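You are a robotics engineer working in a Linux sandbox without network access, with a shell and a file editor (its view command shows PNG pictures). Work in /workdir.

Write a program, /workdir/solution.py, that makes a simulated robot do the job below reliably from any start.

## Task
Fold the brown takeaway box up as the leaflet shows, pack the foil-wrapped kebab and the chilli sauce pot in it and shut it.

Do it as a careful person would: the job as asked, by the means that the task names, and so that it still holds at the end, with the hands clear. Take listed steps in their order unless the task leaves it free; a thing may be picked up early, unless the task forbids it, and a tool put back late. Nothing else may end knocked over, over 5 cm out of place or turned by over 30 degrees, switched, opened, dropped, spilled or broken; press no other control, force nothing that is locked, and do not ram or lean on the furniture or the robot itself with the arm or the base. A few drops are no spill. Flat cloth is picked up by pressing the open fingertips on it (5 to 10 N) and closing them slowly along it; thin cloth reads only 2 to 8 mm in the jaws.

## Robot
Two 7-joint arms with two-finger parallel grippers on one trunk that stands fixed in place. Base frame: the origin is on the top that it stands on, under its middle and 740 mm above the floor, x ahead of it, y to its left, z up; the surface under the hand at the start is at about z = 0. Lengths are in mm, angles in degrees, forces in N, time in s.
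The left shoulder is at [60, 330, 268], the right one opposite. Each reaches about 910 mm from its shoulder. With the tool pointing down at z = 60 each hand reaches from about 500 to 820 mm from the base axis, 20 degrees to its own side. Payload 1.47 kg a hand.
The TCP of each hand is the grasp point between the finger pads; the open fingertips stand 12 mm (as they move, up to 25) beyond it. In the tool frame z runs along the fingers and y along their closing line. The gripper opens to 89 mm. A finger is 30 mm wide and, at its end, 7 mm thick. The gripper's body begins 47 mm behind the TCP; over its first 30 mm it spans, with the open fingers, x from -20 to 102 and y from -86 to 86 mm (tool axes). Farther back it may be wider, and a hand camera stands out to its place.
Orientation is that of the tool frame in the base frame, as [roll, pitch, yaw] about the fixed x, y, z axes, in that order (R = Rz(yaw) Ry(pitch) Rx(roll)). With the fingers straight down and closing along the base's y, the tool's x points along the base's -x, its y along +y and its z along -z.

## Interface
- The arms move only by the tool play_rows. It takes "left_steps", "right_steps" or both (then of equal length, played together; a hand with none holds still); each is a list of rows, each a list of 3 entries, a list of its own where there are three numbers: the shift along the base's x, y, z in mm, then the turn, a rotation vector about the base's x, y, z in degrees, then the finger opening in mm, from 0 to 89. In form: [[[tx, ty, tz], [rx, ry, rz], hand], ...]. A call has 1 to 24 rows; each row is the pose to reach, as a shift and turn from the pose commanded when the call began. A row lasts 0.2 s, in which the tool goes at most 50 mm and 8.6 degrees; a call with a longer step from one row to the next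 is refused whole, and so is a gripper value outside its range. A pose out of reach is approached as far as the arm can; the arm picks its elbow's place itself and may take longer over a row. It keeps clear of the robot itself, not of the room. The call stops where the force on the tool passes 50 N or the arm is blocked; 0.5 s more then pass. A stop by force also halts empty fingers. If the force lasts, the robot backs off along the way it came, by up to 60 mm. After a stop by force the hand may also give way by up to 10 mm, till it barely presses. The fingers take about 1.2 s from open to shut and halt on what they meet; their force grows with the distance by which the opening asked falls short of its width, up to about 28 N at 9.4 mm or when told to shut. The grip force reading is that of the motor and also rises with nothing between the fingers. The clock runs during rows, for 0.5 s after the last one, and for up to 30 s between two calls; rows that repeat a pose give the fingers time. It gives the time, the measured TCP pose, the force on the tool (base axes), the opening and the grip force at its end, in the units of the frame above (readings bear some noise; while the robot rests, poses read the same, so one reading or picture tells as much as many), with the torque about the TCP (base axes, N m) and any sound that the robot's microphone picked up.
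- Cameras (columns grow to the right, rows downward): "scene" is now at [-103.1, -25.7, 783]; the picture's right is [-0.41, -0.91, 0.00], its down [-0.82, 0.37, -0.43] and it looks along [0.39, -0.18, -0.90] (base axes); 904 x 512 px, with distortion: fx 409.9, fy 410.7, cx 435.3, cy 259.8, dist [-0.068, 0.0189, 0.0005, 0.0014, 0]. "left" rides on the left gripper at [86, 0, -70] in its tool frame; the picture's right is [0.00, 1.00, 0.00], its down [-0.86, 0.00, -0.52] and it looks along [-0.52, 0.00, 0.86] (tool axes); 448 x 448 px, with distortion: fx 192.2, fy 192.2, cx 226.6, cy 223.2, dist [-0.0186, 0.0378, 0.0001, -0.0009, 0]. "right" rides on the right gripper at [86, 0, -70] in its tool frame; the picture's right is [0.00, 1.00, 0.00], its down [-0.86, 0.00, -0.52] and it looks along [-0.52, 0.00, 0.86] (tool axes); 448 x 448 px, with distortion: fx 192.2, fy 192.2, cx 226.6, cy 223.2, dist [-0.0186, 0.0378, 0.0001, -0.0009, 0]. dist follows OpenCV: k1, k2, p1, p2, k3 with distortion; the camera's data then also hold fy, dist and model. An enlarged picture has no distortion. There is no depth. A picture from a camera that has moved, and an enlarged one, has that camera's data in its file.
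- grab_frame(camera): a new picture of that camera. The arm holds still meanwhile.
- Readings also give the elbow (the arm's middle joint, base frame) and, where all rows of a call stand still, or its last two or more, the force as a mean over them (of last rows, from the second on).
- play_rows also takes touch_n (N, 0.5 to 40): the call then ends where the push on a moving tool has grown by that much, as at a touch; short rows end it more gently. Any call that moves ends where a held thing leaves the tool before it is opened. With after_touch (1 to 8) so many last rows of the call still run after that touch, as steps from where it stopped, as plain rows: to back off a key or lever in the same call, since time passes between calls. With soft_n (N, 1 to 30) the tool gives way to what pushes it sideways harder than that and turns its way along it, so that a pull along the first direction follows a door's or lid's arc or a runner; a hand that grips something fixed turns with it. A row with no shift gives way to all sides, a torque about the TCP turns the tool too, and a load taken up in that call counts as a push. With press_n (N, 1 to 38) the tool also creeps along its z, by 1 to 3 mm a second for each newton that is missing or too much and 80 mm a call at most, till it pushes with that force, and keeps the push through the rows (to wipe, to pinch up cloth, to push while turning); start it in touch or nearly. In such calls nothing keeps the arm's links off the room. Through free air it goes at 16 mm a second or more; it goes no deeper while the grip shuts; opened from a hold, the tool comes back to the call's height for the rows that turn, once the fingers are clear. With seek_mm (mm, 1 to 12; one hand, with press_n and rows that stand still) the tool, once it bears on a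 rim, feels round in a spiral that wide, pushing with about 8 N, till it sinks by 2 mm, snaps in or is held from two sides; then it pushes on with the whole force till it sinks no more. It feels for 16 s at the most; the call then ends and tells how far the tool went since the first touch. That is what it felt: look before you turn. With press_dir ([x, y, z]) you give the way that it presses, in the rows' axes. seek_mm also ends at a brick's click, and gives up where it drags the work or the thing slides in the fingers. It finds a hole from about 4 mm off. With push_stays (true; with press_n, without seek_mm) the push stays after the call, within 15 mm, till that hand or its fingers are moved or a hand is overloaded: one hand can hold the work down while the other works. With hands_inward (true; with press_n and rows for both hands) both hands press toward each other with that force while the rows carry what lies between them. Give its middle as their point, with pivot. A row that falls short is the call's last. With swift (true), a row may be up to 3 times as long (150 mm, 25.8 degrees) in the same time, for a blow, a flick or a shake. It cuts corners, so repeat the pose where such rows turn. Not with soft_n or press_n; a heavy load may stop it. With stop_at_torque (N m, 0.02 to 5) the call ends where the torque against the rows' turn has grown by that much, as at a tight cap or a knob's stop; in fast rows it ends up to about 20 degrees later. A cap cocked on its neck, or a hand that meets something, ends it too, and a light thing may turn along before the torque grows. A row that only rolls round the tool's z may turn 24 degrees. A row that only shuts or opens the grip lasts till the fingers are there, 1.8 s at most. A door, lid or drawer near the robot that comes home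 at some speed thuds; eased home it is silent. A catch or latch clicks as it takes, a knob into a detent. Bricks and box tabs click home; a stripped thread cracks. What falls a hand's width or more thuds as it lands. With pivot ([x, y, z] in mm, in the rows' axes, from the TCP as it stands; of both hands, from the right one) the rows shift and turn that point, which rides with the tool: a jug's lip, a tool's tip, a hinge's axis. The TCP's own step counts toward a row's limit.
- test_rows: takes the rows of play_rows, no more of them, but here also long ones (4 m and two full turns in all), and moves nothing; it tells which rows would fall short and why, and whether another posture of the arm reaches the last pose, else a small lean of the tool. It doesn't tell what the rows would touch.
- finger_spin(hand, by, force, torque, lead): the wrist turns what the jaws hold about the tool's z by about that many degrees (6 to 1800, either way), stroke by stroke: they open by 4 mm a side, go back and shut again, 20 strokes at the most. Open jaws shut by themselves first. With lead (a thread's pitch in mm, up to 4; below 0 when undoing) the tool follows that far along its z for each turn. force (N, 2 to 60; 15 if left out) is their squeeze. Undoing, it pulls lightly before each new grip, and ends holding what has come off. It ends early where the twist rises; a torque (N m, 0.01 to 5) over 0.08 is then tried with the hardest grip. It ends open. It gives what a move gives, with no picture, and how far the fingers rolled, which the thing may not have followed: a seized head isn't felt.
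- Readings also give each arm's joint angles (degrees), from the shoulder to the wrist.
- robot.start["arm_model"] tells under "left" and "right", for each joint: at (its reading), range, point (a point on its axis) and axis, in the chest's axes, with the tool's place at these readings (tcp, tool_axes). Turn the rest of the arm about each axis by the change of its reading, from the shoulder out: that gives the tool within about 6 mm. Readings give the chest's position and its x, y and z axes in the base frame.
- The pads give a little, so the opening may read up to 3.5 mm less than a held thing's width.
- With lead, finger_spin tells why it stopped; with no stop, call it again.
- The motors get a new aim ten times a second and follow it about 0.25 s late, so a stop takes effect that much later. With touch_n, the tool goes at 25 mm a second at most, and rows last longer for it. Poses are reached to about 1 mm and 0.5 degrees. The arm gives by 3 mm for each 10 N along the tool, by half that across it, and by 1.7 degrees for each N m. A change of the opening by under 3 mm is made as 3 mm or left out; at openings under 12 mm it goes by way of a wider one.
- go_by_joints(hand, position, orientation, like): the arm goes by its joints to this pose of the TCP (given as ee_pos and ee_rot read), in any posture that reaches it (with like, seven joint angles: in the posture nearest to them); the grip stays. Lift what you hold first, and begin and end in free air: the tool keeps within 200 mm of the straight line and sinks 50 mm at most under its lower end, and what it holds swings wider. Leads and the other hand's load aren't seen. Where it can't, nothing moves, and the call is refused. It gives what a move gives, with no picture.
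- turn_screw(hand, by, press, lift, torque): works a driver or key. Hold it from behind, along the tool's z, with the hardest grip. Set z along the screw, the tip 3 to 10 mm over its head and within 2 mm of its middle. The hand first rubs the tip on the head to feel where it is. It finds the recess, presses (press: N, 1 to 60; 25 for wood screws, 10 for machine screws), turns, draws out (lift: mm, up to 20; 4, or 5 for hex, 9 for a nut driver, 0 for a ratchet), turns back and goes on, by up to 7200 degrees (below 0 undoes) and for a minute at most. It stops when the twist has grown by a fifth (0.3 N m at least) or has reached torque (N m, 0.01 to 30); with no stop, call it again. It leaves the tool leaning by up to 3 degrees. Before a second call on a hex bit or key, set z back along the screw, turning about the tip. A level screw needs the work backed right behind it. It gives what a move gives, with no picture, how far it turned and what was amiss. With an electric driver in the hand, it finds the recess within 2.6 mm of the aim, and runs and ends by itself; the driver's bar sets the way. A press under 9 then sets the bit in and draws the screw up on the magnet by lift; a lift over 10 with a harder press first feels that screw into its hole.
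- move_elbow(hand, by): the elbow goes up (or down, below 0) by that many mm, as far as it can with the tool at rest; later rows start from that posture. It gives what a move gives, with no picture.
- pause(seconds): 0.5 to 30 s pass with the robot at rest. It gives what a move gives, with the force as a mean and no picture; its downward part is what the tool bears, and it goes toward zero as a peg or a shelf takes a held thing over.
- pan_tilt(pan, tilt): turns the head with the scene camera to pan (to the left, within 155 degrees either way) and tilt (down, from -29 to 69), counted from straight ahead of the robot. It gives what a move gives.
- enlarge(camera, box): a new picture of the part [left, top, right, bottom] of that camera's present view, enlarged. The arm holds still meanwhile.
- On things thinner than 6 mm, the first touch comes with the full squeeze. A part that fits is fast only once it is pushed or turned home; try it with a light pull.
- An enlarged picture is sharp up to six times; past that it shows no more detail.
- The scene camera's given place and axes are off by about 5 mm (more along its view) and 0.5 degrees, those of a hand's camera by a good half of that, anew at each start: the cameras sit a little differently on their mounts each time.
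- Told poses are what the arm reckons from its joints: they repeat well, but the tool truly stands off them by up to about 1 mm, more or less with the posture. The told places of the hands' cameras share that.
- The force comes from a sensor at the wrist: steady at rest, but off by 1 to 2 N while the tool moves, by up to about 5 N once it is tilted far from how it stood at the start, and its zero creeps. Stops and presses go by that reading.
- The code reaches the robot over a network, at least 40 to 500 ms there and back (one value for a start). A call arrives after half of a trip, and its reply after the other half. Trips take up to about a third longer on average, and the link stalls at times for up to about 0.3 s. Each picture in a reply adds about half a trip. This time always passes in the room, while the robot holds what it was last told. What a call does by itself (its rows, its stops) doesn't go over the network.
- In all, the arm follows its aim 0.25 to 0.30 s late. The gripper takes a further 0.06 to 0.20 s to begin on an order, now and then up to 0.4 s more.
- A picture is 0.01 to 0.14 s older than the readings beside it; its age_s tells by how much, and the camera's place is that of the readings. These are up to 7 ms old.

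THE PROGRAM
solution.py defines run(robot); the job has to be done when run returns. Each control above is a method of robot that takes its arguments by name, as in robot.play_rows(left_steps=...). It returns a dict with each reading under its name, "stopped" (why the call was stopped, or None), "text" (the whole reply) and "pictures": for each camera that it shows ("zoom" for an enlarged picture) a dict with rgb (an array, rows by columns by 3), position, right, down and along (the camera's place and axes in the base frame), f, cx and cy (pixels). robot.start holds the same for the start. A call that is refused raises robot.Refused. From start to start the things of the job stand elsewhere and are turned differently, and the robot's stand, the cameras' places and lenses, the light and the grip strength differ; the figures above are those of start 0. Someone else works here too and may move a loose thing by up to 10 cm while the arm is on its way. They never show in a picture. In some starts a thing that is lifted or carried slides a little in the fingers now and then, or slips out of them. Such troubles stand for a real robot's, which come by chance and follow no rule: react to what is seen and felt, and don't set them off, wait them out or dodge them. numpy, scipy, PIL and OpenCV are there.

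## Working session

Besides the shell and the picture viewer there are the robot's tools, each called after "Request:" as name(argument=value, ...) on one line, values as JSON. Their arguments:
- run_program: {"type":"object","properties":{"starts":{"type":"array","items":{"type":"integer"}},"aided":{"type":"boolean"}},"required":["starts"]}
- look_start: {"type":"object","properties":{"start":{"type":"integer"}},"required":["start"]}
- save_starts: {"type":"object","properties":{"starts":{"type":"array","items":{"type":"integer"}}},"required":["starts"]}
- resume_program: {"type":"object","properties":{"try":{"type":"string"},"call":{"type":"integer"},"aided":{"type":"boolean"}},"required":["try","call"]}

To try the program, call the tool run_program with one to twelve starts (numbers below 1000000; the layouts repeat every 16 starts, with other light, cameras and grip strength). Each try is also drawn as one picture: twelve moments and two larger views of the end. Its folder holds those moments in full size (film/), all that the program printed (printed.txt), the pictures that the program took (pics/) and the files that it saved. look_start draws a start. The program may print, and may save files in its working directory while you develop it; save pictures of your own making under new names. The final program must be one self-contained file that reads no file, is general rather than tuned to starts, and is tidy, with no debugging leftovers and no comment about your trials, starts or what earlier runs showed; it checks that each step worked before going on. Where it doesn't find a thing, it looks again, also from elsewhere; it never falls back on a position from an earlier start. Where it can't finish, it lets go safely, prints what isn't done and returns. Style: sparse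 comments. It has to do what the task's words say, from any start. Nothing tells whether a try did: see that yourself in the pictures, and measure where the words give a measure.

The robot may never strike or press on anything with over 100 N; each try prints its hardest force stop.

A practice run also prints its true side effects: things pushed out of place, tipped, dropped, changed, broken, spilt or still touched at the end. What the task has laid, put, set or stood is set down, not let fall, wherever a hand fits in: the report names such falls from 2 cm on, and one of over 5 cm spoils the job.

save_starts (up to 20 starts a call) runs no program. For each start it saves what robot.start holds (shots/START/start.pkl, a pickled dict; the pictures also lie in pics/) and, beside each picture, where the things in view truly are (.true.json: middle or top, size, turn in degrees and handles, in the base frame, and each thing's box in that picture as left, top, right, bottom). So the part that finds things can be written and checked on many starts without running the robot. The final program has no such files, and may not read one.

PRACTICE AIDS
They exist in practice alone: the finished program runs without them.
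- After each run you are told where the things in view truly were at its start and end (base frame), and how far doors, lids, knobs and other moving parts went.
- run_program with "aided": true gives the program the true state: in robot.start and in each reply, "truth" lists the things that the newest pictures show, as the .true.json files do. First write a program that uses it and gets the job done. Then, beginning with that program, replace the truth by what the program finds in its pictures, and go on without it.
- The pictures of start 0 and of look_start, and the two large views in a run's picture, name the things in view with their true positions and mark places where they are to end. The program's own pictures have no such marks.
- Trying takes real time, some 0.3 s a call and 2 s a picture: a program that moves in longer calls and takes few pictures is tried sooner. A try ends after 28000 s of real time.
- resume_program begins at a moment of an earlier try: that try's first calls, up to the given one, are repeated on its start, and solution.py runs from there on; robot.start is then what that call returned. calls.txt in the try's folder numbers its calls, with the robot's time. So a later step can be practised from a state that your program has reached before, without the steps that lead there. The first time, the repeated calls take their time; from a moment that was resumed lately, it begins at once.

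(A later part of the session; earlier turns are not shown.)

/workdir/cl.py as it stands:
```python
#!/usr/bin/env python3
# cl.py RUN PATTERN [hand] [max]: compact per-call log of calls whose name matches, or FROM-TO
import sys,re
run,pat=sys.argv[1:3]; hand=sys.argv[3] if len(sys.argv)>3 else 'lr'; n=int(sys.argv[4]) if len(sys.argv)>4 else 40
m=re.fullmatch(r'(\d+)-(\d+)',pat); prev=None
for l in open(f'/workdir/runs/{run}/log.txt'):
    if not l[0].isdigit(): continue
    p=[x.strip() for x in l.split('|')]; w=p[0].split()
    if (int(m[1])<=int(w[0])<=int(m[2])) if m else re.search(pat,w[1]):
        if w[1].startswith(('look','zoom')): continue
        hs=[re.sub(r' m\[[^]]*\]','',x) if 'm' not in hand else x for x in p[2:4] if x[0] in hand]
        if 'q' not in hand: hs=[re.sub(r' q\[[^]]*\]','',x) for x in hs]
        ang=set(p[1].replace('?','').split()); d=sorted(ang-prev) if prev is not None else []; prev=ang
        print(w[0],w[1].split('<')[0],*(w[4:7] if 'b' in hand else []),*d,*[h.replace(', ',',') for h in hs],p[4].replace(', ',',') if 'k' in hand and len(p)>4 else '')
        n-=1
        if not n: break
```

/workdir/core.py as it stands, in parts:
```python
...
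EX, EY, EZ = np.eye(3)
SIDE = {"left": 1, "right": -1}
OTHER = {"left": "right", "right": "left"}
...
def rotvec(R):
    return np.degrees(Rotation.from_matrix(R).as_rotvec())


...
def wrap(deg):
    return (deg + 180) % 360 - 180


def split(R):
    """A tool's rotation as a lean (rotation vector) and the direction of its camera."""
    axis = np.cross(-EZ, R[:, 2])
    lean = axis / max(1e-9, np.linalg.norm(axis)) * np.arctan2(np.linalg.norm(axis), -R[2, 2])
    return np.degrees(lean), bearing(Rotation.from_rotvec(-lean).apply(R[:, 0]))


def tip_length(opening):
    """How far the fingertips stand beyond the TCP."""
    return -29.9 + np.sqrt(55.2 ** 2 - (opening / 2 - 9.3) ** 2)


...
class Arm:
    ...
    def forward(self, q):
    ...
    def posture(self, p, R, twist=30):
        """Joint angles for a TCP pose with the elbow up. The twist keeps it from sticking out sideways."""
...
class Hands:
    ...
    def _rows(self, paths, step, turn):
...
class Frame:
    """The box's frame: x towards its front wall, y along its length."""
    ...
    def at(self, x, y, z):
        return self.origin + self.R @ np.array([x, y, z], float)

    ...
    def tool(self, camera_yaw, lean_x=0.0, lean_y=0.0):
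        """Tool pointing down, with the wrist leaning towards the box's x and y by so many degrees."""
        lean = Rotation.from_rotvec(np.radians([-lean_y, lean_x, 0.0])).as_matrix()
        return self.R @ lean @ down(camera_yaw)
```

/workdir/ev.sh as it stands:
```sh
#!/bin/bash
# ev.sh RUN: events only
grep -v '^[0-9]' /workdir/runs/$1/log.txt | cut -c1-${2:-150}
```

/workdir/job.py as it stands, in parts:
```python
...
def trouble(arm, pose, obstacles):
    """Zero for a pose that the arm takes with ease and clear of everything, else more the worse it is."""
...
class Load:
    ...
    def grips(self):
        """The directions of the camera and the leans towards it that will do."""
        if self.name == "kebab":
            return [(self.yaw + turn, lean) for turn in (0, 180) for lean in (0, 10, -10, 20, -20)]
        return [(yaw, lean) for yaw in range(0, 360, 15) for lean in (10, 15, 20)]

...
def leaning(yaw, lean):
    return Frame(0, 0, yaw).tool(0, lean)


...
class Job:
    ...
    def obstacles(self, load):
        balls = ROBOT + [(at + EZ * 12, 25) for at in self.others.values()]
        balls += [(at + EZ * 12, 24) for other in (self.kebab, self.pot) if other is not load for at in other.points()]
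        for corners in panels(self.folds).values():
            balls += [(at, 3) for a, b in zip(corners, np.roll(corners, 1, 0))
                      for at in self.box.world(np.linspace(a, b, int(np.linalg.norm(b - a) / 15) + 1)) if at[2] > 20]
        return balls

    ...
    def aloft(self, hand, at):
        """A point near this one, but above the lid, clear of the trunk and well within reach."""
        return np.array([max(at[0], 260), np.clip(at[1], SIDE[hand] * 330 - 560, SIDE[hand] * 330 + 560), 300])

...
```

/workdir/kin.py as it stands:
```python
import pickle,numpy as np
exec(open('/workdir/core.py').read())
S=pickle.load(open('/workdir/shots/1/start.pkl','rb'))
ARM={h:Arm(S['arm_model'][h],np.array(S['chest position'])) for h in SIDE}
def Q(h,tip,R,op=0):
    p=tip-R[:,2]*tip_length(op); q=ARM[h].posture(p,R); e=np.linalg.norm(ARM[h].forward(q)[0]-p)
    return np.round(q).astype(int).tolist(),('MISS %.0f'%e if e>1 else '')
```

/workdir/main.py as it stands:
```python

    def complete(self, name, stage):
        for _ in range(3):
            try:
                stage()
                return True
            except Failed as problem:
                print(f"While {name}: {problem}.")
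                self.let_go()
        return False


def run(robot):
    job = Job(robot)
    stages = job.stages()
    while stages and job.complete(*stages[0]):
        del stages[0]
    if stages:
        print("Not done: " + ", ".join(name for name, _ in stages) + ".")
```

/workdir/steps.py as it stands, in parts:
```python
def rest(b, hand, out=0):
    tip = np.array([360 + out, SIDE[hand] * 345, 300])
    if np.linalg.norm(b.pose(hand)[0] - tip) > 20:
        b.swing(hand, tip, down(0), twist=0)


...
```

Request:
run_program(starts=[0,7,9,12,13,14], aided=true)

```text
start 0: the program ran to its end; ended at 111 s after 49 calls; force stops 0; side effects: tk box front is still touched; picture: runs/054_start0/film.png
truly, at the start (base frame, mm): brown takeaway box middle [226.0, -112.0, 1.0], turned 112.0 degrees; foil-wrapped kebab middle [216.0, -458.0, 15.0], turned -158.0 degrees; brown takeaway box inside top [222.0, -114.0, 2.0], turned 112.0 degrees; chilli sauce pot middle [33.0, 112.0, 14.0], turned 53.0 degrees; brown takeaway box front wall middle [313.0, -78.0, 1.0], turned to 0.0 degrees (shut 90.0, open 0.0); brown takeaway box left front ear middle [358.0, -196.0, 1.0], turned to -0.0 degrees (shut 90.0, open 0.0); brown takeaway box right front ear middle [265.0, 39.0, 1.0], turned to -0.0 degrees (shut 90.0, open 0.0); tea strainer middle [15.0, -965.0, 22.0], turned 90.0 degrees; brown takeaway box left outer wall middle [274.0, -234.0, 1.0], turned to 0.0 degrees (shut 90.0, open 0.0); brown takeaway box right outer wall middle [178.0, 10.0, 1.0], turned to 0.0 degrees (shut 90.0, open 0.0); brown takeaway box left wall top middle [286.0, -264.0, 1.0], turned to 0.0 degrees (shut 90.0, open 0.0); brown takeaway box right wall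 top middle [166.0, 40.0, 1.0], turned to 0.0 degrees (shut 90.0, open 0.0); brown takeaway box left inner wall middle [298.0, -294.0, 1.0], turned to 0.0 degrees (shut 90.0, open 0.0); garlic sauce pot middle [285.0, 190.0, 14.0], turned 90.0 degrees; brown takeaway box back wall middle [139.0, -147.0, 1.0], turned to -0.0 degrees (shut 90.0, open 0.0); brown takeaway box right inner wall middle [155.0, 69.0, 1.0], turned to 0.0 degrees (shut 90.0, open 0.0)
truly, at the end (base frame, mm): brown takeaway box middle [294.0, -82.0, 1.0], turned -90.0 degrees; foil-wrapped kebab middle [216.0, -458.0, 15.0], turned -158.0 degrees; brown takeaway box inside top [298.0, -82.0, 2.0], turned -90.0 degrees; chilli sauce pot middle [33.0, 112.0, 14.0], turned 53.0 degrees; brown takeaway box front wall middle [220.0, -82.0, 29.0], turned to 68.7 degrees (shut 90.0, open 0.0); brown takeaway box left front ear middle [221.0, 45.0, 28.0], turned to -0.0 degrees (shut 90.0, open 0.0); brown takeaway box left outer wall middle [295.0, 49.0, 1.0], turned to 0.1 degrees (shut 90.0, open 0.0); brown takeaway box left wall top middle [295.0, 81.0, 1.0], turned to -0.0 degrees (shut 90.0, open 0.0); brown takeaway box left inner wall middle [295.0, 113.0, 1.0], turned to -0.0 degrees (shut 90.0, open 0.0); brown takeaway box back wall middle [388.0, -82.0, 1.0], turned to 0.0 degrees (shut 90.0, open 0.0); brown takeaway box right outer wall middle [294.0, -213.0, 1.0], turned to 0.0 degrees (shut 90.0, open 0.0); brown takeaway box left back ear middle [387.0, 44.0, 1.0], turned to 0.2 degrees (shut 90.0, open 0.0); brown takeaway box right wall top middle [294.0, -245.0, 1.0], turned to -0.0 degrees (shut 90.0, open 0.0); brown takeaway box right back ear middle [386.0, -209.0, 1.0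], turned to 0.1 degrees (shut 90.0, open 0.0); brown takeaway box right inner wall middle [294.0, -277.0, 1.0], turned to -0.0 degrees (shut 90.0, open 0.0); garlic sauce pot middle [285.0, 190.0, 14.0], turned 90.0 degrees
truly, parts that move: brown takeaway box front wall turns from 90 (shut) to 0 (open) degrees: 0 at the start, 0 to 69.5 on the way, 68.7 at the end; brown takeaway box left front ear turns from 90 (shut) to 0 (open) degrees: -0 at the start, -0 to -0 on the way, -0 at the end; brown takeaway box right front ear turns from 90 (shut) to 0 (open) degrees: -0 at the start, -0 to -0 on the way, -0 at the end; brown takeaway box left outer wall turns from 90 (shut) to 0 (open) degrees: 0 at the start, 0 to 0.2 on the way, 0.1 at the end; brown takeaway box right outer wall turns from 90 (shut) to 0 (open) degrees: 0 at the start, 0 to 0.1 on the way, 0 at the end; brown takeaway box left wall top turns from 90 (shut) to 0 (open) degrees: 0 at the start, 0 to 0 on the way, -0 at the end; brown takeaway box right wall top turns from 90 (shut) to 0 (open) degrees: 0 at the start, 0 to 0 on the way, -0 at the end; brown takeaway box left inner wall turns from 90 (shut) to 0 (open) degrees: 0 at the start, 0 to 0 on the way, -0 at the end
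DONE #49 t110

start 7: the program ran to its end; ended at 71 s after 38 calls; force stops 0; side effects: none; picture: runs/054_start7/film.png
truly, at the start (base frame, mm): brown takeaway box middle [222.0, 207.0, 1.0], turned 99.0 degrees; foil-wrapped kebab middle [171.0, -240.0, 15.0], turned -18.0 degrees; brown takeaway box inside top [218.0, 206.0, 2.0], turned 99.0 degrees; chilli sauce pot middle [156.0, 563.0, 14.0], turned -7.0 degrees; pickle pot middle [85.0, 490.0, 14.0], turned 90.0 degrees; brown takeaway box left front ear middle [332.0, 96.0, 1.0], turned to -0.0 degrees (shut 90.0, open 0.0); brown takeaway box left wall top middle [247.0, 46.0, 1.0], turned to 0.0 degrees (shut 90.0, open 0.0); brown takeaway box left inner wall middle [252.0, 14.0, 1.0], turned to 0.0 degrees (shut 90.0, open 0.0); brown takeaway box front wall middle [314.0, 221.0, 1.0], turned to 0.0 degrees (shut 90.0, open 0.0); brown takeaway box left outer wall middle [242.0, 78.0, 1.0], turned to 0.0 degrees (shut 90.0, open 0.0); garlic sauce pot middle [285.0, 490.0, 14.0], turned 90.0 degrees; brown takeaway box right inner wall middle [192.0, 400.0, 1.0], turned to 0.0 degrees (shut 90.0, open 0.0); brown takeaway box right wall top middle [197.0, 368.0, 1.0], turned to 0.0 degrees (shut 90.0, open 0.0); brown takeaway box left back ear middle [150.0, 68.0, 1.0], turned to 0.0 degrees (shut 90.0, open 0.0); brown takeaway box right back ear middle [111.0, 318.0, 1.0], turned to 0.0 degrees (shut 90.0, open 0.0); brown takeaway box right outer wall middle [202.0, 336.0, 1.0], turned to 0.0 degrees (shut 90.0, open 0.0)
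truly, at the end (base frame, mm): brown takeaway box middle [222.0, 207.0, 1.0], turned 99.0 degrees; foil-wrapped kebab middle [171.0, -240.0, 15.0], turned -18.0 degrees; brown takeaway box inside top [218.0, 206.0, 2.0], turned 99.0 degrees; chilli sauce pot middle [156.0, 563.0, 14.0], turned -7.0 degrees; brown takeaway box right front ear middle [293.0, 346.0, 1.0], turned to -0.0 degrees (shut 90.0, open 0.0); brown takeaway box front wall middle [314.0, 221.0, 1.0], turned to 0.0 degrees (shut 90.0, open 0.0); garlic sauce pot middle [285.0, 490.0, 14.0], turned 90.0 degrees; brown takeaway box right outer wall middle [202.0, 336.0, 1.0], turned to 0.0 degrees (shut 90.0, open 0.0); brown takeaway box right wall top middle [197.0, 368.0, 1.0], turned to 0.0 degrees (shut 90.0, open 0.0); brown takeaway box right inner wall middle [192.0, 400.0, 1.0], turned to 0.0 degrees (shut 90.0, open 0.0); brown takeaway box right back ear middle [111.0, 318.0, 1.0], turned to 0.0 degrees (shut 90.0, open 0.0); brown takeaway box left front ear middle [332.0, 96.0, 1.0], turned to -0.0 degrees (shut 90.0, open 0.0); brown takeaway box back wall middle [129.0, 193.0, 1.0], turned to -0.0 degrees (shut 90.0, open 0.0); brown takeaway box left outer wall middle [242.0, 78.0, 1.0], turned to 0.0 degrees (shut 90.0, open 0.0); pickle pot middle [85.0, 490.0, 14.0], turned 90.0 degrees; brown takeaway box left wall top middle [247.0, 46.0, 1.0], turned to 0.0 degrees (shut 90.0, open 0.0)
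truly, parts that move: brown takeaway box left front ear turns from 90 (shut) to 0 (open) degrees: -0 at the start, -0 to -0 on the way, -0 at the end; brown takeaway box left wall top turns from 90 (shut) to 0 (open) degrees: 0 at the start, 0 to 0 on the way, 0 at the end; brown takeaway box left inner wall turns from 90 (shut) to 0 (open) degrees: 0 at the start, 0 to 0 on the way, 0 at the end; brown takeaway box front wall turns from 90 (shut) to 0 (open) degrees: 0 at the start, 0 to 0 on the way, 0 at the end; brown takeaway box left outer wall turns from 90 (shut) to 0 (open) degrees: 0 at the start, 0 to 0 on the way, 0 at the end; brown takeaway box right inner wall turns from 90 (shut) to 0 (open) degrees: 0 at the start, 0 to 0 on the way, 0 at the end; brown takeaway box right wall top turns from 90 (shut) to 0 (open) degrees: 0 at the start, 0 to 0 on the way, 0 at the end; brown takeaway box left back ear turns from 90 (shut) to 0 (open) degrees: 0 at the start, 0 to 0 on the way, 0 at the end
!! 1 #28 go_by_joints was refused: it found no way there; nothing moved @ call 
!! 1 #33 go_by_joints was refused: it found no way there; nothing moved @ call 
!! 1 #38 go_by_joints was refused: it found no way there; nothing moved @ call 
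GAVE UP

start 9: the program ran to its end; ended at 110 s after 50 calls; force stops 0; side effects: tk box front is still touched; picture: runs/054_start9/film.png
truly, at the start (base frame, mm): brown takeaway box middle [265.0, -114.0, 1.0], turned 70.0 degrees; foil-wrapped kebab middle [183.0, -478.0, 15.0], turned 14.0 degrees; brown takeaway box inside top [261.0, -112.0, 2.0], turned 70.0 degrees; chilli sauce pot middle [158.0, 138.0, 14.0], turned 15.0 degrees; brown takeaway box right front ear middle [396.0, -27.0, 1.0], turned to -0.0 degrees (shut 90.0, open 0.0); brown takeaway box right outer wall middle [311.0, 9.0, 1.0], turned to 0.0 degrees (shut 90.0, open 0.0); brown takeaway box right wall top middle [322.0, 39.0, 1.0], turned to 0.0 degrees (shut 90.0, open 0.0); brown takeaway box right inner wall middle [333.0, 69.0, 1.0], turned to 0.0 degrees (shut 90.0, open 0.0); brown takeaway box front wall middle [352.0, -146.0, 1.0], turned to 0.0 degrees (shut 90.0, open 0.0); brown takeaway box right back ear middle [223.0, 37.0, 1.0], turned to 0.0 degrees (shut 90.0, open 0.0); tea strainer middle [15.0, -965.0, 22.0], turned 90.0 degrees; brown takeaway box back wall middle [177.0, -81.0, 1.0], turned to -0.0 degrees (shut 90.0, open 0.0); garlic sauce pot middle [285.0, 190.0, 14.0], turned 90.0 degrees; brown takeaway box left front ear middle [307.0, -265.0, 1.0], turned to -0.0 degrees (shut 90.0, open 0.0); brown takeaway box left outer wall middle [219.0, -237.0, 1.0], turned to 0.0 degrees (shut 90.0, open 0.0); green teapot middle [125.0, -1040.0, 32.0], turned 100.0 degrees
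truly, at the end (base frame, mm): brown takeaway box middle [294.0, -83.0, 1.0], turned -90.0 degrees; brown takeaway box inside top [298.0, -83.0, 2.0], turned -90.0 degrees; chilli sauce pot middle [158.0, 138.0, 14.0], turned 15.0 degrees; brown takeaway box front wall middle [220.0, -82.0, 29.0], turned to 68.9 degrees (shut 90.0, open 0.0); brown takeaway box left front ear middle [221.0, 45.0, 28.0], turned to -0.0 degrees (shut 90.0, open 0.0); brown takeaway box left outer wall middle [295.0, 48.0, 1.0], turned to 0.1 degrees (shut 90.0, open 0.0); brown takeaway box left wall top middle [295.0, 81.0, 1.0], turned to -0.0 degrees (shut 90.0, open 0.0); brown takeaway box left inner wall middle [296.0, 113.0, 1.0], turned to -0.0 degrees (shut 90.0, open 0.0); brown takeaway box back wall middle [388.0, -83.0, 1.0], turned to -0.0 degrees (shut 90.0, open 0.0); brown takeaway box right outer wall middle [294.0, -214.0, 1.0], turned to 0.0 degrees (shut 90.0, open 0.0); brown takeaway box left back ear middle [387.0, 44.0, 1.0], turned to 0.2 degrees (shut 90.0, open 0.0); brown takeaway box right wall top middle [294.0, -246.0, 1.0], turned to -0.0 degrees (shut 90.0, open 0.0); brown takeaway box right back ear middle [386.0, -210.0, 1.0], turned to 0.1 degrees (shut 90.0, open 0.0); garlic sauce pot middle [285.0, 190.0, 14.0], turned 90.0 degrees; brown takeaway box right inner wall middle [293.0, -278.0, 1.0], turned to -0.0 degrees (shut 90.0, open 0.0); pickle pot middle [85.0, 190.0, 14.0], turned 90.0 degrees
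truly, parts that move: brown takeaway box right front ear turns from 90 (shut) to 0 (open) degrees: -0 at the start, -0 to -0 on the way, -0 at the end; brown takeaway box right outer wall turns from 90 (shut) to 0 (open) degrees: 0 at the start, 0 to 0.1 on the way, 0 at the end; brown takeaway box right wall top turns from 90 (shut) to 0 (open) degrees: 0 at the start, 0 to 0 on the way, -0 at the end; brown takeaway box right inner wall turns from 90 (shut) to 0 (open) degrees: 0 at the start, 0 to 0 on the way, -0 at the end; brown takeaway box front wall turns from 90 (shut) to 0 (open) degrees: 0 at the start, 0 to 70.2 on the way, 68.9 at the end; brown takeaway box right back ear turns from 90 (shut) to 0 (open) degrees: 0 at the start, 0 to 0.1 on the way, 0.1 at the end; brown takeaway box back wall turns from 90 (shut) to 0 (open) degrees: -0 at the start, -0 to 0.3 on the way, -0 at the end; brown takeaway box left front ear turns from 90 (shut) to 0 (open) degrees: -0 at the start, -0 to -0 on the way, -0 at the end
DONE #50 t110

start 12: the program ran to its end; ended at 105 s after 50 calls; force stops 0; side effects: tk box front is still touched; picture: runs/054_start12/film.png
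truly, at the start (base frame, mm): brown takeaway box middle [203.0, -92.0, 1.0], turned 62.0 degrees; foil-wrapped kebab middle [189.0, -533.0, 15.0], turned 73.0 degrees; brown takeaway box inside top [200.0, -90.0, 2.0], turned 62.0 degrees; chilli sauce pot middle [164.0, 214.0, 14.0], turned -69.0 degrees; brown takeaway box right front ear middle [345.0, -24.0, 1.0], turned to -0.0 degrees (shut 90.0, open 0.0); brown takeaway box right outer wall middle [266.0, 23.0, 1.0], turned to 0.0 degrees (shut 90.0, open 0.0); brown takeaway box right wall top middle [281.0, 52.0, 1.0], turned to 0.0 degrees (shut 90.0, open 0.0); brown takeaway box front wall middle [285.0, -136.0, 1.0], turned to 0.0 degrees (shut 90.0, open 0.0); brown takeaway box right inner wall middle [296.0, 80.0, 1.0], turned to 0.0 degrees (shut 90.0, open 0.0); tea strainer middle [15.0, -965.0, 22.0], turned 90.0 degrees; garlic sauce pot middle [285.0, 190.0, 14.0], turned 90.0 degrees; brown takeaway box right back ear middle [183.0, 63.0, 1.0], turned to 0.0 degrees (shut 90.0, open 0.0); green teapot middle [125.0, -1040.0, 32.0], turned 100.0 degrees; brown takeaway box back wall middle [121.0, -48.0, 1.0], turned to -0.0 degrees (shut 90.0, open 0.0); brown takeaway box left front ear middle [224.0, -247.0, 1.0], turned to -0.0 degrees (shut 90.0, open 0.0); samovar leaflet middle [-194.0, -1010.0, 133.0], turned 90.0 degrees
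truly, at the end (base frame, mm): brown takeaway box middle [295.0, -80.0, 1.0], turned -90.0 degrees; foil-wrapped kebab middle [189.0, -533.0, 15.0], turned 73.0 degrees; brown takeaway box inside top [299.0, -80.0, 2.0], turned -90.0 degrees; chilli sauce pot middle [164.0, 214.0, 14.0], turned -69.0 degrees; brown takeaway box front wall middle [221.0, -80.0, 29.0], turned to 69.3 degrees (shut 90.0, open 0.0); brown takeaway box left front ear middle [221.0, 47.0, 28.0], turned to -0.0 degrees (shut 90.0, open 0.0); brown takeaway box left outer wall middle [295.0, 51.0, 1.0], turned to 0.1 degrees (shut 90.0, open 0.0); brown takeaway box right front ear middle [221.0, -206.0, 28.0], turned to -0.0 degrees (shut 90.0, open 0.0); brown takeaway box left wall top middle [295.0, 84.0, 1.0], turned to -0.0 degrees (shut 90.0, open 0.0); brown takeaway box back wall middle [388.0, -80.0, 1.0], turned to -0.0 degrees (shut 90.0, open 0.0); brown takeaway box left inner wall middle [295.0, 115.0, 1.0], turned to -0.0 degrees (shut 90.0, open 0.0); brown takeaway box right outer wall middle [294.0, -211.0, 1.0], turned to 0.1 degrees (shut 90.0, open 0.0); brown takeaway box left back ear middle [387.0, 47.0, 1.0], turned to 0.2 degrees (shut 90.0, open 0.0); brown takeaway box right wall top middle [294.0, -243.0, 1.0], turned to -0.0 degrees (shut 90.0, open 0.0); brown takeaway box right back ear middle [386.0, -207.0, 1.0], turned to 0.1 degrees (shut 90.0, open 0.0); brown takeaway box right inner wall middle [294.0, -275.0, 1.0], turned to -0.0 degrees (shut 90.0, open 0.0)
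truly, parts that move: brown takeaway box right front ear turns from 90 (shut) to 0 (open) degrees: -0 at the start, -0 to -0 on the way, -0 at the end; brown takeaway box right outer wall turns from 90 (shut) to 0 (open) degrees: 0 at the start, 0 to 0.1 on the way, 0.1 at the end; brown takeaway box right wall top turns from 90 (shut) to 0 (open) degrees: 0 at the start, 0 to 0 on the way, -0 at the end; brown takeaway box front wall turns from 90 (shut) to 0 (open) degrees: 0 at the start, 0 to 70 on the way, 69.3 at the end; brown takeaway box right inner wall turns from 90 (shut) to 0 (open) degrees: 0 at the start, 0 to 0 on the way, -0 at the end; brown takeaway box right back ear turns from 90 (shut) to 0 (open) degrees: 0 at the start, 0 to 0.1 on the way, 0.1 at the end; brown takeaway box back wall turns from 90 (shut) to 0 (open) degrees: -0 at the start, -0 to 0.2 on the way, -0 at the end; brown takeaway box left front ear turns from 90 (shut) to 0 (open) degrees: -0 at the start, -0 to -0 on the way, -0 at the end
DONE #50 t105

start 13: the program ran to its end; ended at 102 s after 45 calls; force stops 0; side effects: none; picture: runs/054_start13/film.png
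truly, at the start (base frame, mm): brown takeaway box middle [159.0, 113.0, 1.0], turned 81.0 degrees; foil-wrapped kebab middle [184.0, -204.0, 15.0], turned 149.0 degrees; brown takeaway box inside top [155.0, 114.0, 2.0], turned 81.0 degrees; chilli sauce pot middle [178.0, 561.0, 14.0], turned -80.0 degrees; brown takeaway box front wall middle [251.0, 99.0, 1.0], turned to 0.0 degrees (shut 90.0, open 0.0); brown takeaway box left front ear middle [230.0, -26.0, 1.0], turned to -0.0 degrees (shut 90.0, open 0.0); pickle pot middle [35.0, 440.0, 14.0], turned 90.0 degrees; brown takeaway box right front ear middle [270.0, 224.0, 1.0], turned to -0.0 degrees (shut 90.0, open 0.0); garlic sauce pot middle [235.0, 440.0, 14.0], turned 90.0 degrees; brown takeaway box left outer wall middle [138.0, -16.0, 1.0], turned to 0.0 degrees (shut 90.0, open 0.0); brown takeaway box left wall top middle [133.0, -48.0, 1.0], turned to 0.0 degrees (shut 90.0, open 0.0); brown takeaway box right outer wall middle [179.0, 243.0, 1.0], turned to 0.0 degrees (shut 90.0, open 0.0); brown takeaway box left inner wall middle [128.0, -79.0, 1.0], turned to 0.0 degrees (shut 90.0, open 0.0); brown takeaway box right wall top middle [185.0, 275.0, 1.0], turned to 0.0 degrees (shut 90.0, open 0.0)
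truly, at the end (base frame, mm): brown takeaway box middle [159.0, 113.0, 1.0], turned 81.0 degrees; foil-wrapped kebab middle [184.0, -204.0, 15.0], turned 149.0 degrees; brown takeaway box inside top [155.0, 114.0, 2.0], turned 81.0 degrees; brown takeaway box left inner wall middle [128.0, -79.0, 1.0], turned to 0.0 degrees (shut 90.0, open 0.0); brown takeaway box left wall top middle [133.0, -48.0, 1.0], turned to 0.0 degrees (shut 90.0, open 0.0); brown takeaway box left front ear middle [230.0, -26.0, 1.0], turned to -0.0 degrees (shut 90.0, open 0.0); brown takeaway box left outer wall middle [138.0, -16.0, 1.0], turned to 0.0 degrees (shut 90.0, open 0.0); brown takeaway box front wall middle [251.0, 99.0, 1.0], turned to 0.0 degrees (shut 90.0, open 0.0); brown takeaway box left lid wing middle [-45.0, 29.0, 1.0], turned to 0.0 degrees (shut 90.0, open 0.0); brown takeaway box back wall middle [66.0, 128.0, 1.0], turned to -0.0 degrees (shut 90.0, open 0.0); brown takeaway box lid middle [-25.0, 143.0, 1.0], turned to 0.0 degrees (shut 90.0, open 0.0)
truly, parts that move: brown takeaway box front wall turns from 90 (shut) to 0 (open) degrees: 0 at the start, 0 to 0 on the way, 0 at the end; brown takeaway box left front ear turns from 90 (shut) to 0 (open) degrees: -0 at the start, -0 to -0 on the way, -0 at the end; brown takeaway box right front ear turns from 90 (shut) to 0 (open) degrees: -0 at the start, -0 to -0 on the way, -0 at the end; brown takeaway box left outer wall turns from 90 (shut) to 0 (open) degrees: 0 at the start, 0 to 0 on the way, 0 at the end; brown takeaway box left wall top turns from 90 (shut) to 0 (open) degrees: 0 at the start, 0 to 0 on the way, 0 at the end; brown takeaway box right outer wall turns from 90 (shut) to 0 (open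) degrees: 0 at the start, 0 to 0 on the way, 0 at the end; brown takeaway box left inner wall turns from 90 (shut) to 0 (open) degrees: 0 at the start, 0 to 0 on the way, 0 at the end; brown takeaway box right wall top turns from 90 (shut) to 0 (open) degrees: 0 at the start, 0 to 0 on the way, 0 at the end
m; short by 11.0 mm and 0.0 degrees)
right_ee_pos: [529.2, -345.6, 312.3]
right.
   [23] left hand out of reach, approached as far as the arm can: row 1 (row 1: the arm would meet the other arm; short by 14.0 mm and 0.0 degrees)
While letting go: the arm stopped: , approached as far as the arm can: row 1 (row 1: the arm would meet the other arm; short by 14.0 mm and 0.0 degrees)
right_ee_pos: [529.2, -345.6, 312.3]
right.
   [32] left hand out of reach, approached as far as the arm can: row 7 (row 7: the arm would meet the other arm; short by 10.0 mm and 0.0 degrees)
!! 1 #32 the arm stopped: , approached as far as the arm can: row 7 (row 7: the arm would meet the other arm; short by 10.0 mm and 0.0 degrees)
right_ee_pos: [528.7, -344.9, 313.1]
right @ play 
   [33] left hand out of reach, approached as far as the arm can: row 1 (row 1: the arm would meet the other arm; short by 12.0 mm and 0.0 degrees)
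While letting go: the arm stopped: , approached as far as the arm can: row 1 (row 1: the arm would meet the other arm; short by 12.0 mm and 0.0 degrees)
right_ee_pos: [528.7, -344.9, 313.1]
right.
   [34] left hand out of reach, approached as far as the arm can: row 1 (row 1: the arm would meet the other arm; short by 14.0 mm and 0.0 degrees)
While letting go: the arm stopped: , approached as far as the arm can: row 1 (row 1: the arm would meet the other arm; short by 14.0 mm and 0.0 degrees)
right_ee_pos: [528.7, -344.9, 313.1]
right.
   [43] left hand out of reach, approached as far as the arm can: row 7 (row 7: the arm would meet the other arm; short by 10.0 mm and 0.0 degrees)
!! 1 #43 the arm stopped: , approached as far as the arm can: row 7 (row 7: the arm would meet the other arm; short by 10.0 mm and 0.0 degrees)
right_ee_pos: [529.0, -345.1, 312.7]
right @ play 
   [44] left hand out of reach, approached as far as the arm can: row 1 (row 1: the arm would meet the other arm; short by 12.0 mm and 0.0 degrees)
While letting go: the arm stopped: , approached as far as the arm can: row 1 (row 1: the arm would meet the other arm; short by 12.0 mm and 0.0 degrees)
right_ee_pos: [529.0, -345.1, 312.8]
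right.
   [45] left hand out of reach, approached as far as the arm can: row 1 (row 1: the arm would meet the other arm; short by 14.0 mm and 0.0 degrees)
While letting go: the arm stopped: , approached as far as the arm can: row 1 (row 1: the arm would meet the other arm; short by 14.0 mm and 0.0 degrees)
right_ee_pos: [529.0, -345.1, 312.7]
right.
GAVE UP

start 14: the program ran to its end; ended at 229 s after 94 calls; force stops 0; side effects: tk box front is still touched; picture: runs/054_start14/film.png
truly, at the start (base frame, mm): brown takeaway box middle [227.0, 124.0, 1.0], turned 63.0 degrees; foil-wrapped kebab middle [92.0, -166.0, 15.0], turned -64.0 degrees; brown takeaway box inside top [223.0, 126.0, 2.0], turned 63.0 degrees; chilli sauce pot middle [281.0, 561.0, 14.0], turned -18.0 degrees; brown takeaway box front wall middle [310.0, 82.0, 1.0], turned to 0.0 degrees (shut 90.0, open 0.0); brown takeaway box right front ear middle [366.0, 196.0, 1.0], turned to -0.0 degrees (shut 90.0, open 0.0); pickle pot middle [85.0, 490.0, 14.0], turned 90.0 degrees; brown takeaway box left front ear middle [252.0, -30.0, 1.0], turned to -0.0 degrees (shut 90.0, open 0.0); brown takeaway box right outer wall middle [286.0, 241.0, 1.0], turned to 0.0 degrees (shut 90.0, open 0.0); brown takeaway box right wall top middle [300.0, 270.0, 1.0], turned to 0.0 degrees (shut 90.0, open 0.0); brown takeaway box right inner wall middle [314.0, 299.0, 1.0], turned to 0.0 degrees (shut 90.0, open 0.0); brown takeaway box left outer wall middle [168.0, 7.0, 1.0], turned to 0.0 degrees (shut 90.0, open 0.0); garlic sauce pot middle [285.0, 490.0, 14.0], turned 90.0 degrees; brown takeaway box left wall top middle [153.0, -22.0, 1.0], turned to 0.0 degrees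 (shut 90.0, open 0.0); brown takeaway box back wall middle [143.0, 166.0, 1.0], turned to -0.0 degrees (shut 90.0, open 0.0); brown takeaway box right back ear middle [202.0, 279.0, 1.0], turned to 0.0 degrees (shut 90.0, open 0.0)
truly, at the end (base frame, mm): brown takeaway box middle [294.0, 11.0, 1.0], turned -90.0 degrees; foil-wrapped kebab middle [309.0, -320.0, 15.0], turned -30.0 degrees; brown takeaway box inside top [298.0, 11.0, 2.0], turned -90.0 degrees; chilli sauce pot middle [281.0, 561.0, 14.0], turned -18.0 degrees; brown takeaway box front wall middle [220.0, 10.0, 29.0], turned to 68.9 degrees (shut 90.0, open 0.0); brown takeaway box right front ear middle [221.0, -116.0, 28.0], turned to 0.0 degrees (shut 90.0, open 0.0); brown takeaway box right outer wall middle [295.0, -120.0, 1.0], turned to 0.1 degrees (shut 90.0, open 0.0); brown takeaway box left front ear middle [220.0, 137.0, 28.0], turned to 0.1 degrees (shut 90.0, open 0.0); brown takeaway box right wall top middle [295.0, -153.0, 1.0], turned to -0.0 degrees (shut 90.0, open 0.0); brown takeaway box back wall middle [388.0, 11.0, 1.0], turned to 0.0 degrees (shut 90.0, open 0.0); brown takeaway box right inner wall middle [295.0, -185.0, 1.0], turned to -0.0 degrees (shut 90.0, open 0.0); brown takeaway box left outer wall middle [294.0, 142.0, 1.0], turned to 0.0 degrees (shut 90.0, open 0.0); brown takeaway box right back ear middle [387.0, -116.0, 1.0], turned to 0.1 degrees (shut 90.0, open 0.0); brown takeaway box left wall top middle [294.0, 174.0, 1.0], turned to -0.0 degrees (shut 90.0, open 0.0); brown takeaway box left back ear middle [386.0, 138.0, 1.0], turned to 0.1 degrees (shut 90.0, open 0.0); brown takeaway box left inner wall middle [294.0, 206.0, 1.0], turned to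 -0.0 degrees (shut 90.0, open 0.0)
truly, parts that move: brown takeaway box front wall turns from 90 (shut) to 0 (open) degrees: 0 at the start, 0 to 69.8 on the way, 68.9 at the end; brown takeaway box right front ear turns from 90 (shut) to 0 (open) degrees: -0 at the start, -0 to 0.1 on the way, 0 at the end; brown takeaway box left front ear turns from 90 (shut) to 0 (open) degrees: -0 at the start, -0 to 0.1 on the way, 0.1 at the end; brown takeaway box right outer wall turns from 90 (shut) to 0 (open) degrees: 0 at the start, 0 to 0.2 on the way, 0.1 at the end; brown takeaway box right wall top turns from 90 (shut) to 0 (open) degrees: 0 at the start, 0 to 0 on the way, -0 at the end; brown takeaway box right inner wall turns from 90 (shut) to 0 (open) degrees: 0 at the start, 0 to 0 on the way, -0 at the end; brown takeaway box left outer wall turns from 90 (shut) to 0 (open) degrees: 0 at the start, 0 to 0.2 on the way, 0 at the end; brown takeaway box left wall top turns from 90 (shut) to 0 (open) degrees: 0 at the start, 0 to 0 on the way, -0 at the end
   [21] left hand out of reach, approached as far as the arm can: row 6 (row 6: the arm would meet the other arm; short by 22.0 mm and 0.0 degrees)
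!! 1 #21 the arm stopped: , approached as far as the arm can: row 6 (row 6: the arm would meet the other arm; short by 22.0 mm and 0.0 degrees)
right_ee_pos: [529.9, -344.9, 312.7]
right @ play 
   [22] left hand out of reach, approached as far as the arm can: row 1 (row 1: the arm would meet the other arm; short by 6.0 mm and 0.0 degrees)
While letting go: the arm stopped: , approached as far as the arm can: row 1 (row 1: the arm would meet the other arm; short by 6.0 mm and 0.0 degrees)
right_ee_pos: [529.9, -344.9, 312.7]
right_.
   [23] left hand out of reach, approached as far as the arm can: row 1 (row 1: the arm would meet the other arm; short by 14.0 mm and 0.0 degrees)
While letting go: the arm stopped: , approached as far as the arm can: row 1 (row 1: the arm would meet the other arm; short by 14.0 mm and 0.0 degrees)
right_ee_pos: [529.8, -344.9, 312.6]
right.
   [32] left hand out of reach, approached as far as the arm can: row 6 (row 6: the arm would meet the other arm; short by 22.0 mm and 0.0 degrees)
!! 1 #32 the arm stopped: , approached as far as the arm can: row 6 (row 6: the arm would meet the other arm; short by 22.0 mm and 0.0 degrees)
right_ee_pos: [528.9, -345.6, 312.8]
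right @ play 
   [33] left hand out of reach, approached as far as the arm can: row 1 (row 1: the arm would meet the other arm; short by 3.0 mm and 0.0 degrees)
While letting go: the arm stopped: , approached as far as the arm can: row 1 (row 1: the arm would meet the other arm; short by 3.0 mm and 0.0 degrees)
right_ee_pos: [528.9, -345.6, 312.8]
right_.
   [34] left hand out of reach, approached as far as the arm can: row 1 (row 1: the arm would meet the other arm; short by 14.0 mm and 0.0 degrees)
While letting go: the arm stopped: , approached as far as the arm can: row 1 (row 1: the arm would meet the other arm; short by 14.0 mm and 0.0 degrees)
right_ee_pos: [528.9, -345.6, 312.8]
right.
DONE #94 t228
```

```bash
cd /workdir; ./cl.py 054_start7 17-29 lrq | cut -c1-200; ./cl.py 054_start13 19-22 lq | cut -c1-200;  ./cl.py 054_start14 19-22 lq | cut -c1-200; ./ev.sh 054_start14 | grep -v -e right -e reach; cat > tmp/x.py <<'EOF'
k=j.kebab; print(k.at,k.yaw)
def test(h,path):
    p0,R0=b.aim[h]; rows=b._rows({h:path},400,60)[h]
    return robot.test_rows(**{h+'_steps':[[(p-p0).tolist(),rotvec(R@R0.T).tolist(),float(g)] for p,R,g in rows]})
first=True
for h in SIDE:
    rest(b,OTHER[h],170); rest(b,h)
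    for yaw,lean in k.grips():
        R=leaning(yaw,lean); r=test(h,[(j.aloft(h,k.at),R,60),(k.at+EZ*100,),(k.at+EZ*12,)])
        if first: print({x:v for x,v in r.items() if x!='pictures'}); first=False
        q=b.arms[h].posture(k.at-R[:,2]*tip_length(60)+EZ*12,R)
        print(h[0],round(wrap(yaw)),lean,'%.0f'%sum(trouble(b.arms[h],(k.at+EZ*z,R,60),j.obstacles(k)) for z in (12,100)),np.round(q[3:]).astype(int),r['text'].split('\n')[0][:170])
EOF
./mk.py run=054_start13 begin=1 exp=tmp/x.py at=17
```

```text
18 swing l [175,97,290] f[0.0,0.2,0.2] w88.8 q[-40,-38,30,133,18,81,-68] r [52,-566,300] f[0.1,0.2,0.0] w88.8 q[-2,-35,0,134,0,81,-2] 
19 find l [175,97,290] f[0.0,0.0,0.1] w88.8 q[-40,-38,30,133,18,81,-68] r [52,-566,300] f[0.3,-0.0,0.1] w88.8 q[-2,-35,0,134,0,81,-2] 
22 swing l [158,114,300] f[0.1,0.2,0.2] w88.8 q[-3,-35,0,134,0,81,-3] r [52,-566,300] f[0.3,0.1,0.2] w88.8 q[-2,-35,0,134,0,81,-2] 
27 grip l [158,114,300] f[-0.1,0.1,0.2] w88.8 q[-3,-35,0,134,0,81,-3] r [52,-566,299] f[0.2,0.1,0.0] w84.8 q[-2,-35,0,134,0,81,-2] 
19 grip l [161,262,301] f[-0.1,0.1,-0.1] w70.0 q[-2,-35,-1,134,0,81,-3] 
20 swing l [150,-292,300] f[-0.0,0.1,0.3] w70.0 q[44,5,32,102,-20,61,54] 
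21 pick l [80,-305,128] f[-0.1,0.1,0.4] w70.0 q[51,14,32,120,-36,41,77] 
22 withdraw l [79,-304,130] f[-0.0,0.2,0.1] w70.0 q[51,14,32,120,-36,41,77] 
19 grip l [20,257,299] f[-0.2,-0.1,-0.5] w69.9 q[-2,-35,-1,134,0,81,-2] 
20 swing l [159,-237,299] f[0.0,-0.3,-0.5] w69.9 q[38,12,33,90,-6,80,10] 
21 pick l [70,-284,184] f[-0.0,-0.4,-0.5] w69.9 q[43,9,37,112,-6,61,21] 
22 withdraw l [69,-283,192] f[-0.2,-0.4,-0.6] w69.9 q[43,8,37,112,-6,62,21] 
 #13 spot kebab [-2.  6.] 2
 #13 spot chilli [-0.3  0.2] 
== 0 #13 t20 elbow 0  
 #17 loc lr -0.3 0.7 -0.0 > -0.3 0.7 -0.0 [np.float64(0.93)]
 #17 spot chilli [ 0.3 -0.6] 
 #17 spot kebab [-2.  6.] 2
!! 1 #21 the arm stopped: , approached as far as the arm can: row 6 (row 6: the arm would meet the other arm; short by 22.0 mm and 0.0 degrees)
 #27 loc lr -0.2 0.7 -0.0 > -0.1 0.3 -0.0 [np.float64(0.93)]
 #27 spot chilli missing
 #27 spot kebab [-2.  6.] 2
!! 1 #32 the arm stopped: , approached as far as the arm can: row 6 (row 6: the arm would meet the other arm; short by 22.0 mm and 0.0 degrees)
 #38 loc lr -0.1 0.3 -0.0 > -0.1 0.3 -0.0 [np.float64(0.94)]
 #38 spot chilli missing
 #38 spot kebab [0.5 1. ] 0
 #45 spot kebab [-2.  -1.5] 2
 #61 loc lr -0.2 0.4 -0.0 > -0.3 0.8 -0.0 [np.float64(0.93)]
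 #61 spot chilli [ 0.3 -0.7] 
 #61 spot kebab [-1.5 -2.5] 2
 #70 loc l -0.6 0.6 -0.2 > -0.4 0.5 -0.3 [np.float64(0.92)]
== 1 #86 t207 elbow 9 front=69 
 #88 loc r 4.6 -2.3 0.2 > -0.3 0.5 -0.1 [np.float64(0.95)]
 #94 loc r -0.6 0.6 -0.3 > 1.2 -0.6 -0.2 [np.float64(0.86)]
== 2 #94 t228 elbow 0 front=69 [-0.8  0.8  0. ]
DONE #94 t228
resume at call 13
```

Request:
resume_program(try="054_start13", call=17, aided=true)

```text
start 13: the program ran to its end; ended at 40 s after 24 calls; force stops 0; side effects: none; picture: runs/055_start13/film.png
truly, at the start (base frame, mm): brown takeaway box middle [159.0, 113.0, 1.0], turned 81.0 degrees; foil-wrapped kebab middle [184.0, -204.0, 15.0], turned 149.0 degrees; brown takeaway box inside top [155.0, 114.0, 2.0], turned 81.0 degrees; chilli sauce pot middle [178.0, 561.0, 14.0], turned -80.0 degrees; brown takeaway box front wall middle [251.0, 99.0, 1.0], turned to 0.0 degrees (shut 90.0, open 0.0); brown takeaway box left front ear middle [230.0, -26.0, 1.0], turned to -0.0 degrees (shut 90.0, open 0.0); pickle pot middle [35.0, 440.0, 14.0], turned 90.0 degrees; brown takeaway box right front ear middle [270.0, 224.0, 1.0], turned to -0.0 degrees (shut 90.0, open 0.0); garlic sauce pot middle [235.0, 440.0, 14.0], turned 90.0 degrees; brown takeaway box left outer wall middle [138.0, -16.0, 1.0], turned to 0.0 degrees (shut 90.0, open 0.0); brown takeaway box left wall top middle [133.0, -48.0, 1.0], turned to 0.0 degrees (shut 90.0, open 0.0); brown takeaway box right outer wall middle [179.0, 243.0, 1.0], turned to 0.0 degrees (shut 90.0, open 0.0); brown takeaway box left inner wall middle [128.0, -79.0, 1.0], turned to 0.0 degrees (shut 90.0, open 0.0); brown takeaway box right wall top middle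 [185.0, 275.0, 1.0], turned to 0.0 degrees (shut 90.0, open 0.0)
truly, at the end (base frame, mm): brown takeaway box middle [159.0, 113.0, 1.0], turned 81.0 degrees; foil-wrapped kebab middle [184.0, -204.0, 15.0], turned 149.0 degrees; brown takeaway box inside top [155.0, 114.0, 2.0], turned 81.0 degrees; chilli sauce pot middle [178.0, 561.0, 14.0], turned -80.0 degrees; brown takeaway box right front ear middle [270.0, 224.0, 1.0], turned to -0.0 degrees (shut 90.0, open 0.0); garlic sauce pot middle [235.0, 440.0, 14.0], turned 90.0 degrees
truly, parts that move: brown takeaway box front wall turns from 90 (shut) to 0 (open) degrees: 0 at the start, 0 to 0 on the way, 0 at the end; brown takeaway box left front ear turns from 90 (shut) to 0 (open) degrees: -0 at the start, -0 to -0 on the way, -0 at the end; brown takeaway box right front ear turns from 90 (shut) to 0 (open) degrees: -0 at the start, -0 to -0 on the way, -0 at the end; brown takeaway box left outer wall turns from 90 (shut) to 0 (open) degrees: 0 at the start, 0 to 0 on the way, 0 at the end; brown takeaway box left wall top turns from 90 (shut) to 0 (open) degrees: 0 at the start, 0 to 0 on the way, 0 at the end; brown takeaway box right outer wall turns from 90 (shut) to 0 (open) degrees: 0 at the start, 0 to 0 on the way, 0 at the end; brown takeaway box left inner wall turns from 90 (shut) to 0 (open) degrees: 0 at the start, 0 to 0 on the way, 0 at the end; brown takeaway box right wall top turns from 90 (shut) to 0 (open) degrees: 0 at the start, 0 to 0 on the way, 0 at the end
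.0], 'now': 0.0, 'shut_open': [90.0, 0.0]}, {'name': 'brown takeaway box right back ear', 'centre': [88.0, 253.0, 1.0], 'handles': [[96.0, 275.0, 1.0]], 'moves': 'turns', 'axis': [0.99, -0.16, 0.0], 'pivot': [81.0, 225.0, 1.0], 'now': 0.0, 'shut_open': [90.0, 0.0]}]}
l 150 0 0 [ 110  -25   42 -117] left hand would fall short: row 4, 5, 6 (row 4: joint 7 at its end (1 is at the shoulder); short by 3.0 mm and 6.0 degrees; another posture of the arm reaches the last po
l 150 10 0 [ 116  -40   36 -102] left hand would fall short: row 4, 5, 6 (row 4: the arm would meet the robot's body; short by 5.0 mm and 13.0 degrees; another posture of the arm reaches the last pose)
l 150 -10 0 [ 102  -14   52 -126] left hand would fall short: row 4, 5, 6 (row 4: joint 7 at its end (1 is at the shoulder); short by 5.0 mm and 11.0 degrees; another posture of the arm reaches the last p
l 150 20 0 [120 -59  34 -83] left hand would fall short: row 4, 5, 6 (row 4: the arm would meet the robot's body; short by 6.0 mm and 14.0 degrees; another posture of the arm reaches the last pose)
l 150 -20 0 [  91   -8   63 -133] left hand would fall short: row 4, 5, 6 (row 4: joint 7 at its end (1 is at the shoulder); short by 11.0 mm and 21.0 degrees; another posture of the arm reaches the last 
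l -30 0 0 [110 -25  42  63] every row is in reach
l -30 10 0 [102 -14  52  54] every row is in reach
l -30 -10 0 [116 -40  36  78] every row is in reach
l -30 20 0 [91 -8 63 47] every row is in reach
l -30 -20 0 [120 -59  34  97] left hand would fall short: row 3, 4 (row 3: the arm would meet the other arm; short by 32.0 mm and 0.0 degrees; another posture of the arm reaches the last pose)
r 150 0 243 [ 186   34   36 -121] every row is in reach
r 150 10 328 [188  18  33 -98] every row is in reach
r 150 -10 113 [ 182   42   41 -141] every row is in reach
r 150 20 332 [187  -3  33 -73] every row is in reach
r 150 -20 33 [ 176   44   47 -155] every row is in reach
r -30 0 244 [186  34  36  59] right hand would fall short: row 3 (row 3: the arm would meet the robot's body; short by 11.0 mm and 0.0 degrees; another posture of the arm reaches the last pose)
r -30 10 114 [182  42  41  39] every row is in reach
r -30 -10 329 [188  18  33  82] every row is in reach
r -30 20 33 [176  44  47  25] every row is in reach
r -30 -20 333 [187  -3  33 107] right hand would fall short: row 3 (row 3: the arm would meet the robot's body; short by 19.0 mm and 0.0 degrees; another posture of the arm reaches the last pose)
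```

```bash
cd /workdir && cat > /tmp/k.py <<'EOF'
exec(open('/workdir/ld.py').read())
np.set_printoptions(precision=0,suppress=True,linewidth=200)
def segs(h,q):
    tcp,R,J,_=ARM[h].forward(np.array(q,float)); return tcp,R,J
def pts(h,q):
    tcp,R,J=segs(h,q); ch=[('base',J[0]*[1,1,0]),('sh',J[1]),('j3',J[2]),('j4',J[3]),('j5',J[4]),('j6',J[5]),('j7',J[6]),('body',tcp-70*R[:,2]),('tcp',tcp)]
    return [(a+'-'+b+'%.1f'%k,p+(r-p)*k) for (a,p),(b,r) in zip(ch,ch[1:]) for k in np.linspace(0,1,6)]+[('cam',tcp+R@[86,0,-70])]
def near(ql,qr):
    A,B=pts('left',ql),pts('right',qr); d=sorted((np.linalg.norm(p-r),a,b) for a,p in A for b,r in B); print(['%.0f %s %s'%x for x in d[:3]])
out=[-2,-2,0,105,0,77,-2]; rs=[-2,-35,0,134,0,81,-2]
print(segs('left',rs)[2]); print(np.array(S['arm_model']['left']['range']).T)
near([51,14,32,120,-36,41,77],out); near([43,9,37,112,-6,61,21],out)
for yaw,lean in((-30,0),(-30,-10),(-30,-20)):
  for z in (100,12):
    R=leaning(yaw,lean); near(ARM['left'].posture(np.array([184,-204,z])-R[:,2]*tip_length(60),R),out)
print('pin')
for n,b in ((7,(222,207,9)),(3,(223,172,13)),(15,(184,177,8)),(13,(159,113,-9)),(10,(217,190,-19))):
    f=Frame(*b); R=f.tool(179,-3); q=ARM['right'].posture(f.at(-28,0,160)-R[:,2]*13,R); print(n,q); near(rs,q)
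EOF
python3 /tmp/k.py; ./cl.py 054_start14 41-46 lq
```

```text
[[  60.  330.  268.]
 [  60.  330.  268.]
 [-108.  324.  508.]
 [ -65.  326.  538.]
 [ 285.  338.  561.]
 [ 285.  338.  561.]
 [ 361.  340.  464.]]
[[-175. -116. -175.   -3. -175.  -95. -175.]
 [ 175.  118.  175.  181.  175.  178.  175.]]
['175 j7-body0.2 base-sh1.0', '175 j7-body0.2 sh-j30.0', '175 body-tcp0.0 base-sh0.8']
['171 cam base-sh1.0', '171 cam sh-j30.0', '181 cam sh-j30.2']
['177 body-tcp0.4 base-sh0.6', '177 j6-j71.0 base-sh1.0', '177 j6-j71.0 sh-j30.0']
['177 body-tcp0.0 base-sh0.4', '177 j7-body1.0 base-sh0.4', '177 body-tcp0.8 base-sh0.2']
['172 j6-j71.0 base-sh1.0', '172 j6-j71.0 sh-j30.0', '172 j7-body0.0 base-sh1.0']
['172 j7-body0.2 base-sh0.6', '173 j7-body0.4 base-sh0.6', '173 j6-j71.0 base-sh0.6']
['171 j7-body0.6 base-sh0.8', '172 j7-body0.8 base-sh0.8', '172 j6-j71.0 base-sh1.0']
['171 j7-body0.8 base-sh0.4', '171 j7-body0.2 base-sh0.6', '172 body-tcp0.0 base-sh0.4']
pin
7 [  50.   19.   30.  104.  -15.   58. -102.]
['149 base-sh0.8 cam', '150 base-sh1.0 cam', '150 sh-j30.0 cam']
3 [  47.   12.   30.  114.  -11.   55. -109.]
['191 base-sh0.8 cam', '192 base-sh1.0 cam', '192 sh-j30.0 cam']
15 [ 52.  12.  30. 113. -11.  56. -99.]
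['170 base-sh0.8 cam', '171 base-sh1.0 cam', '171 sh-j30.0 cam']
13 [ 52.   1.  30. 126.  -4.  54. -85.]
['199 base-sh0.8 cam', '200 base-sh1.0 cam', '200 sh-j30.0 cam']
10 [ 51.  20.  30. 104. -15.  60. -73.]
['113 base-sh0.8 cam', '114 base-sh1.0 cam', '114 sh-j30.0 cam']
41 swing l [21,256,300] f[-0.2,-0.3,-0.3] w69.9 q[-3,-35,0,133,0,82,-3] 
42 swing l [160,-243,300] f[-0.2,-0.4,-0.4] w69.9 q[36,2,33,103,-2,66,6] 
43 pick l [11,-319,100] f[-0.0,-1.0,-0.4] w69.9 q[48,10,39,130,-18,34,37] 
44 pick l [11,-319,100] f[-0.4,-0.8,-0.4] w69.9 q[48,10,39,130,-18,34,37] 
46 close_on l [10,-322,42] f[0.3,-0.4,-0.4] w69.9 q[54,19,33,130,-30,28,49] 
```

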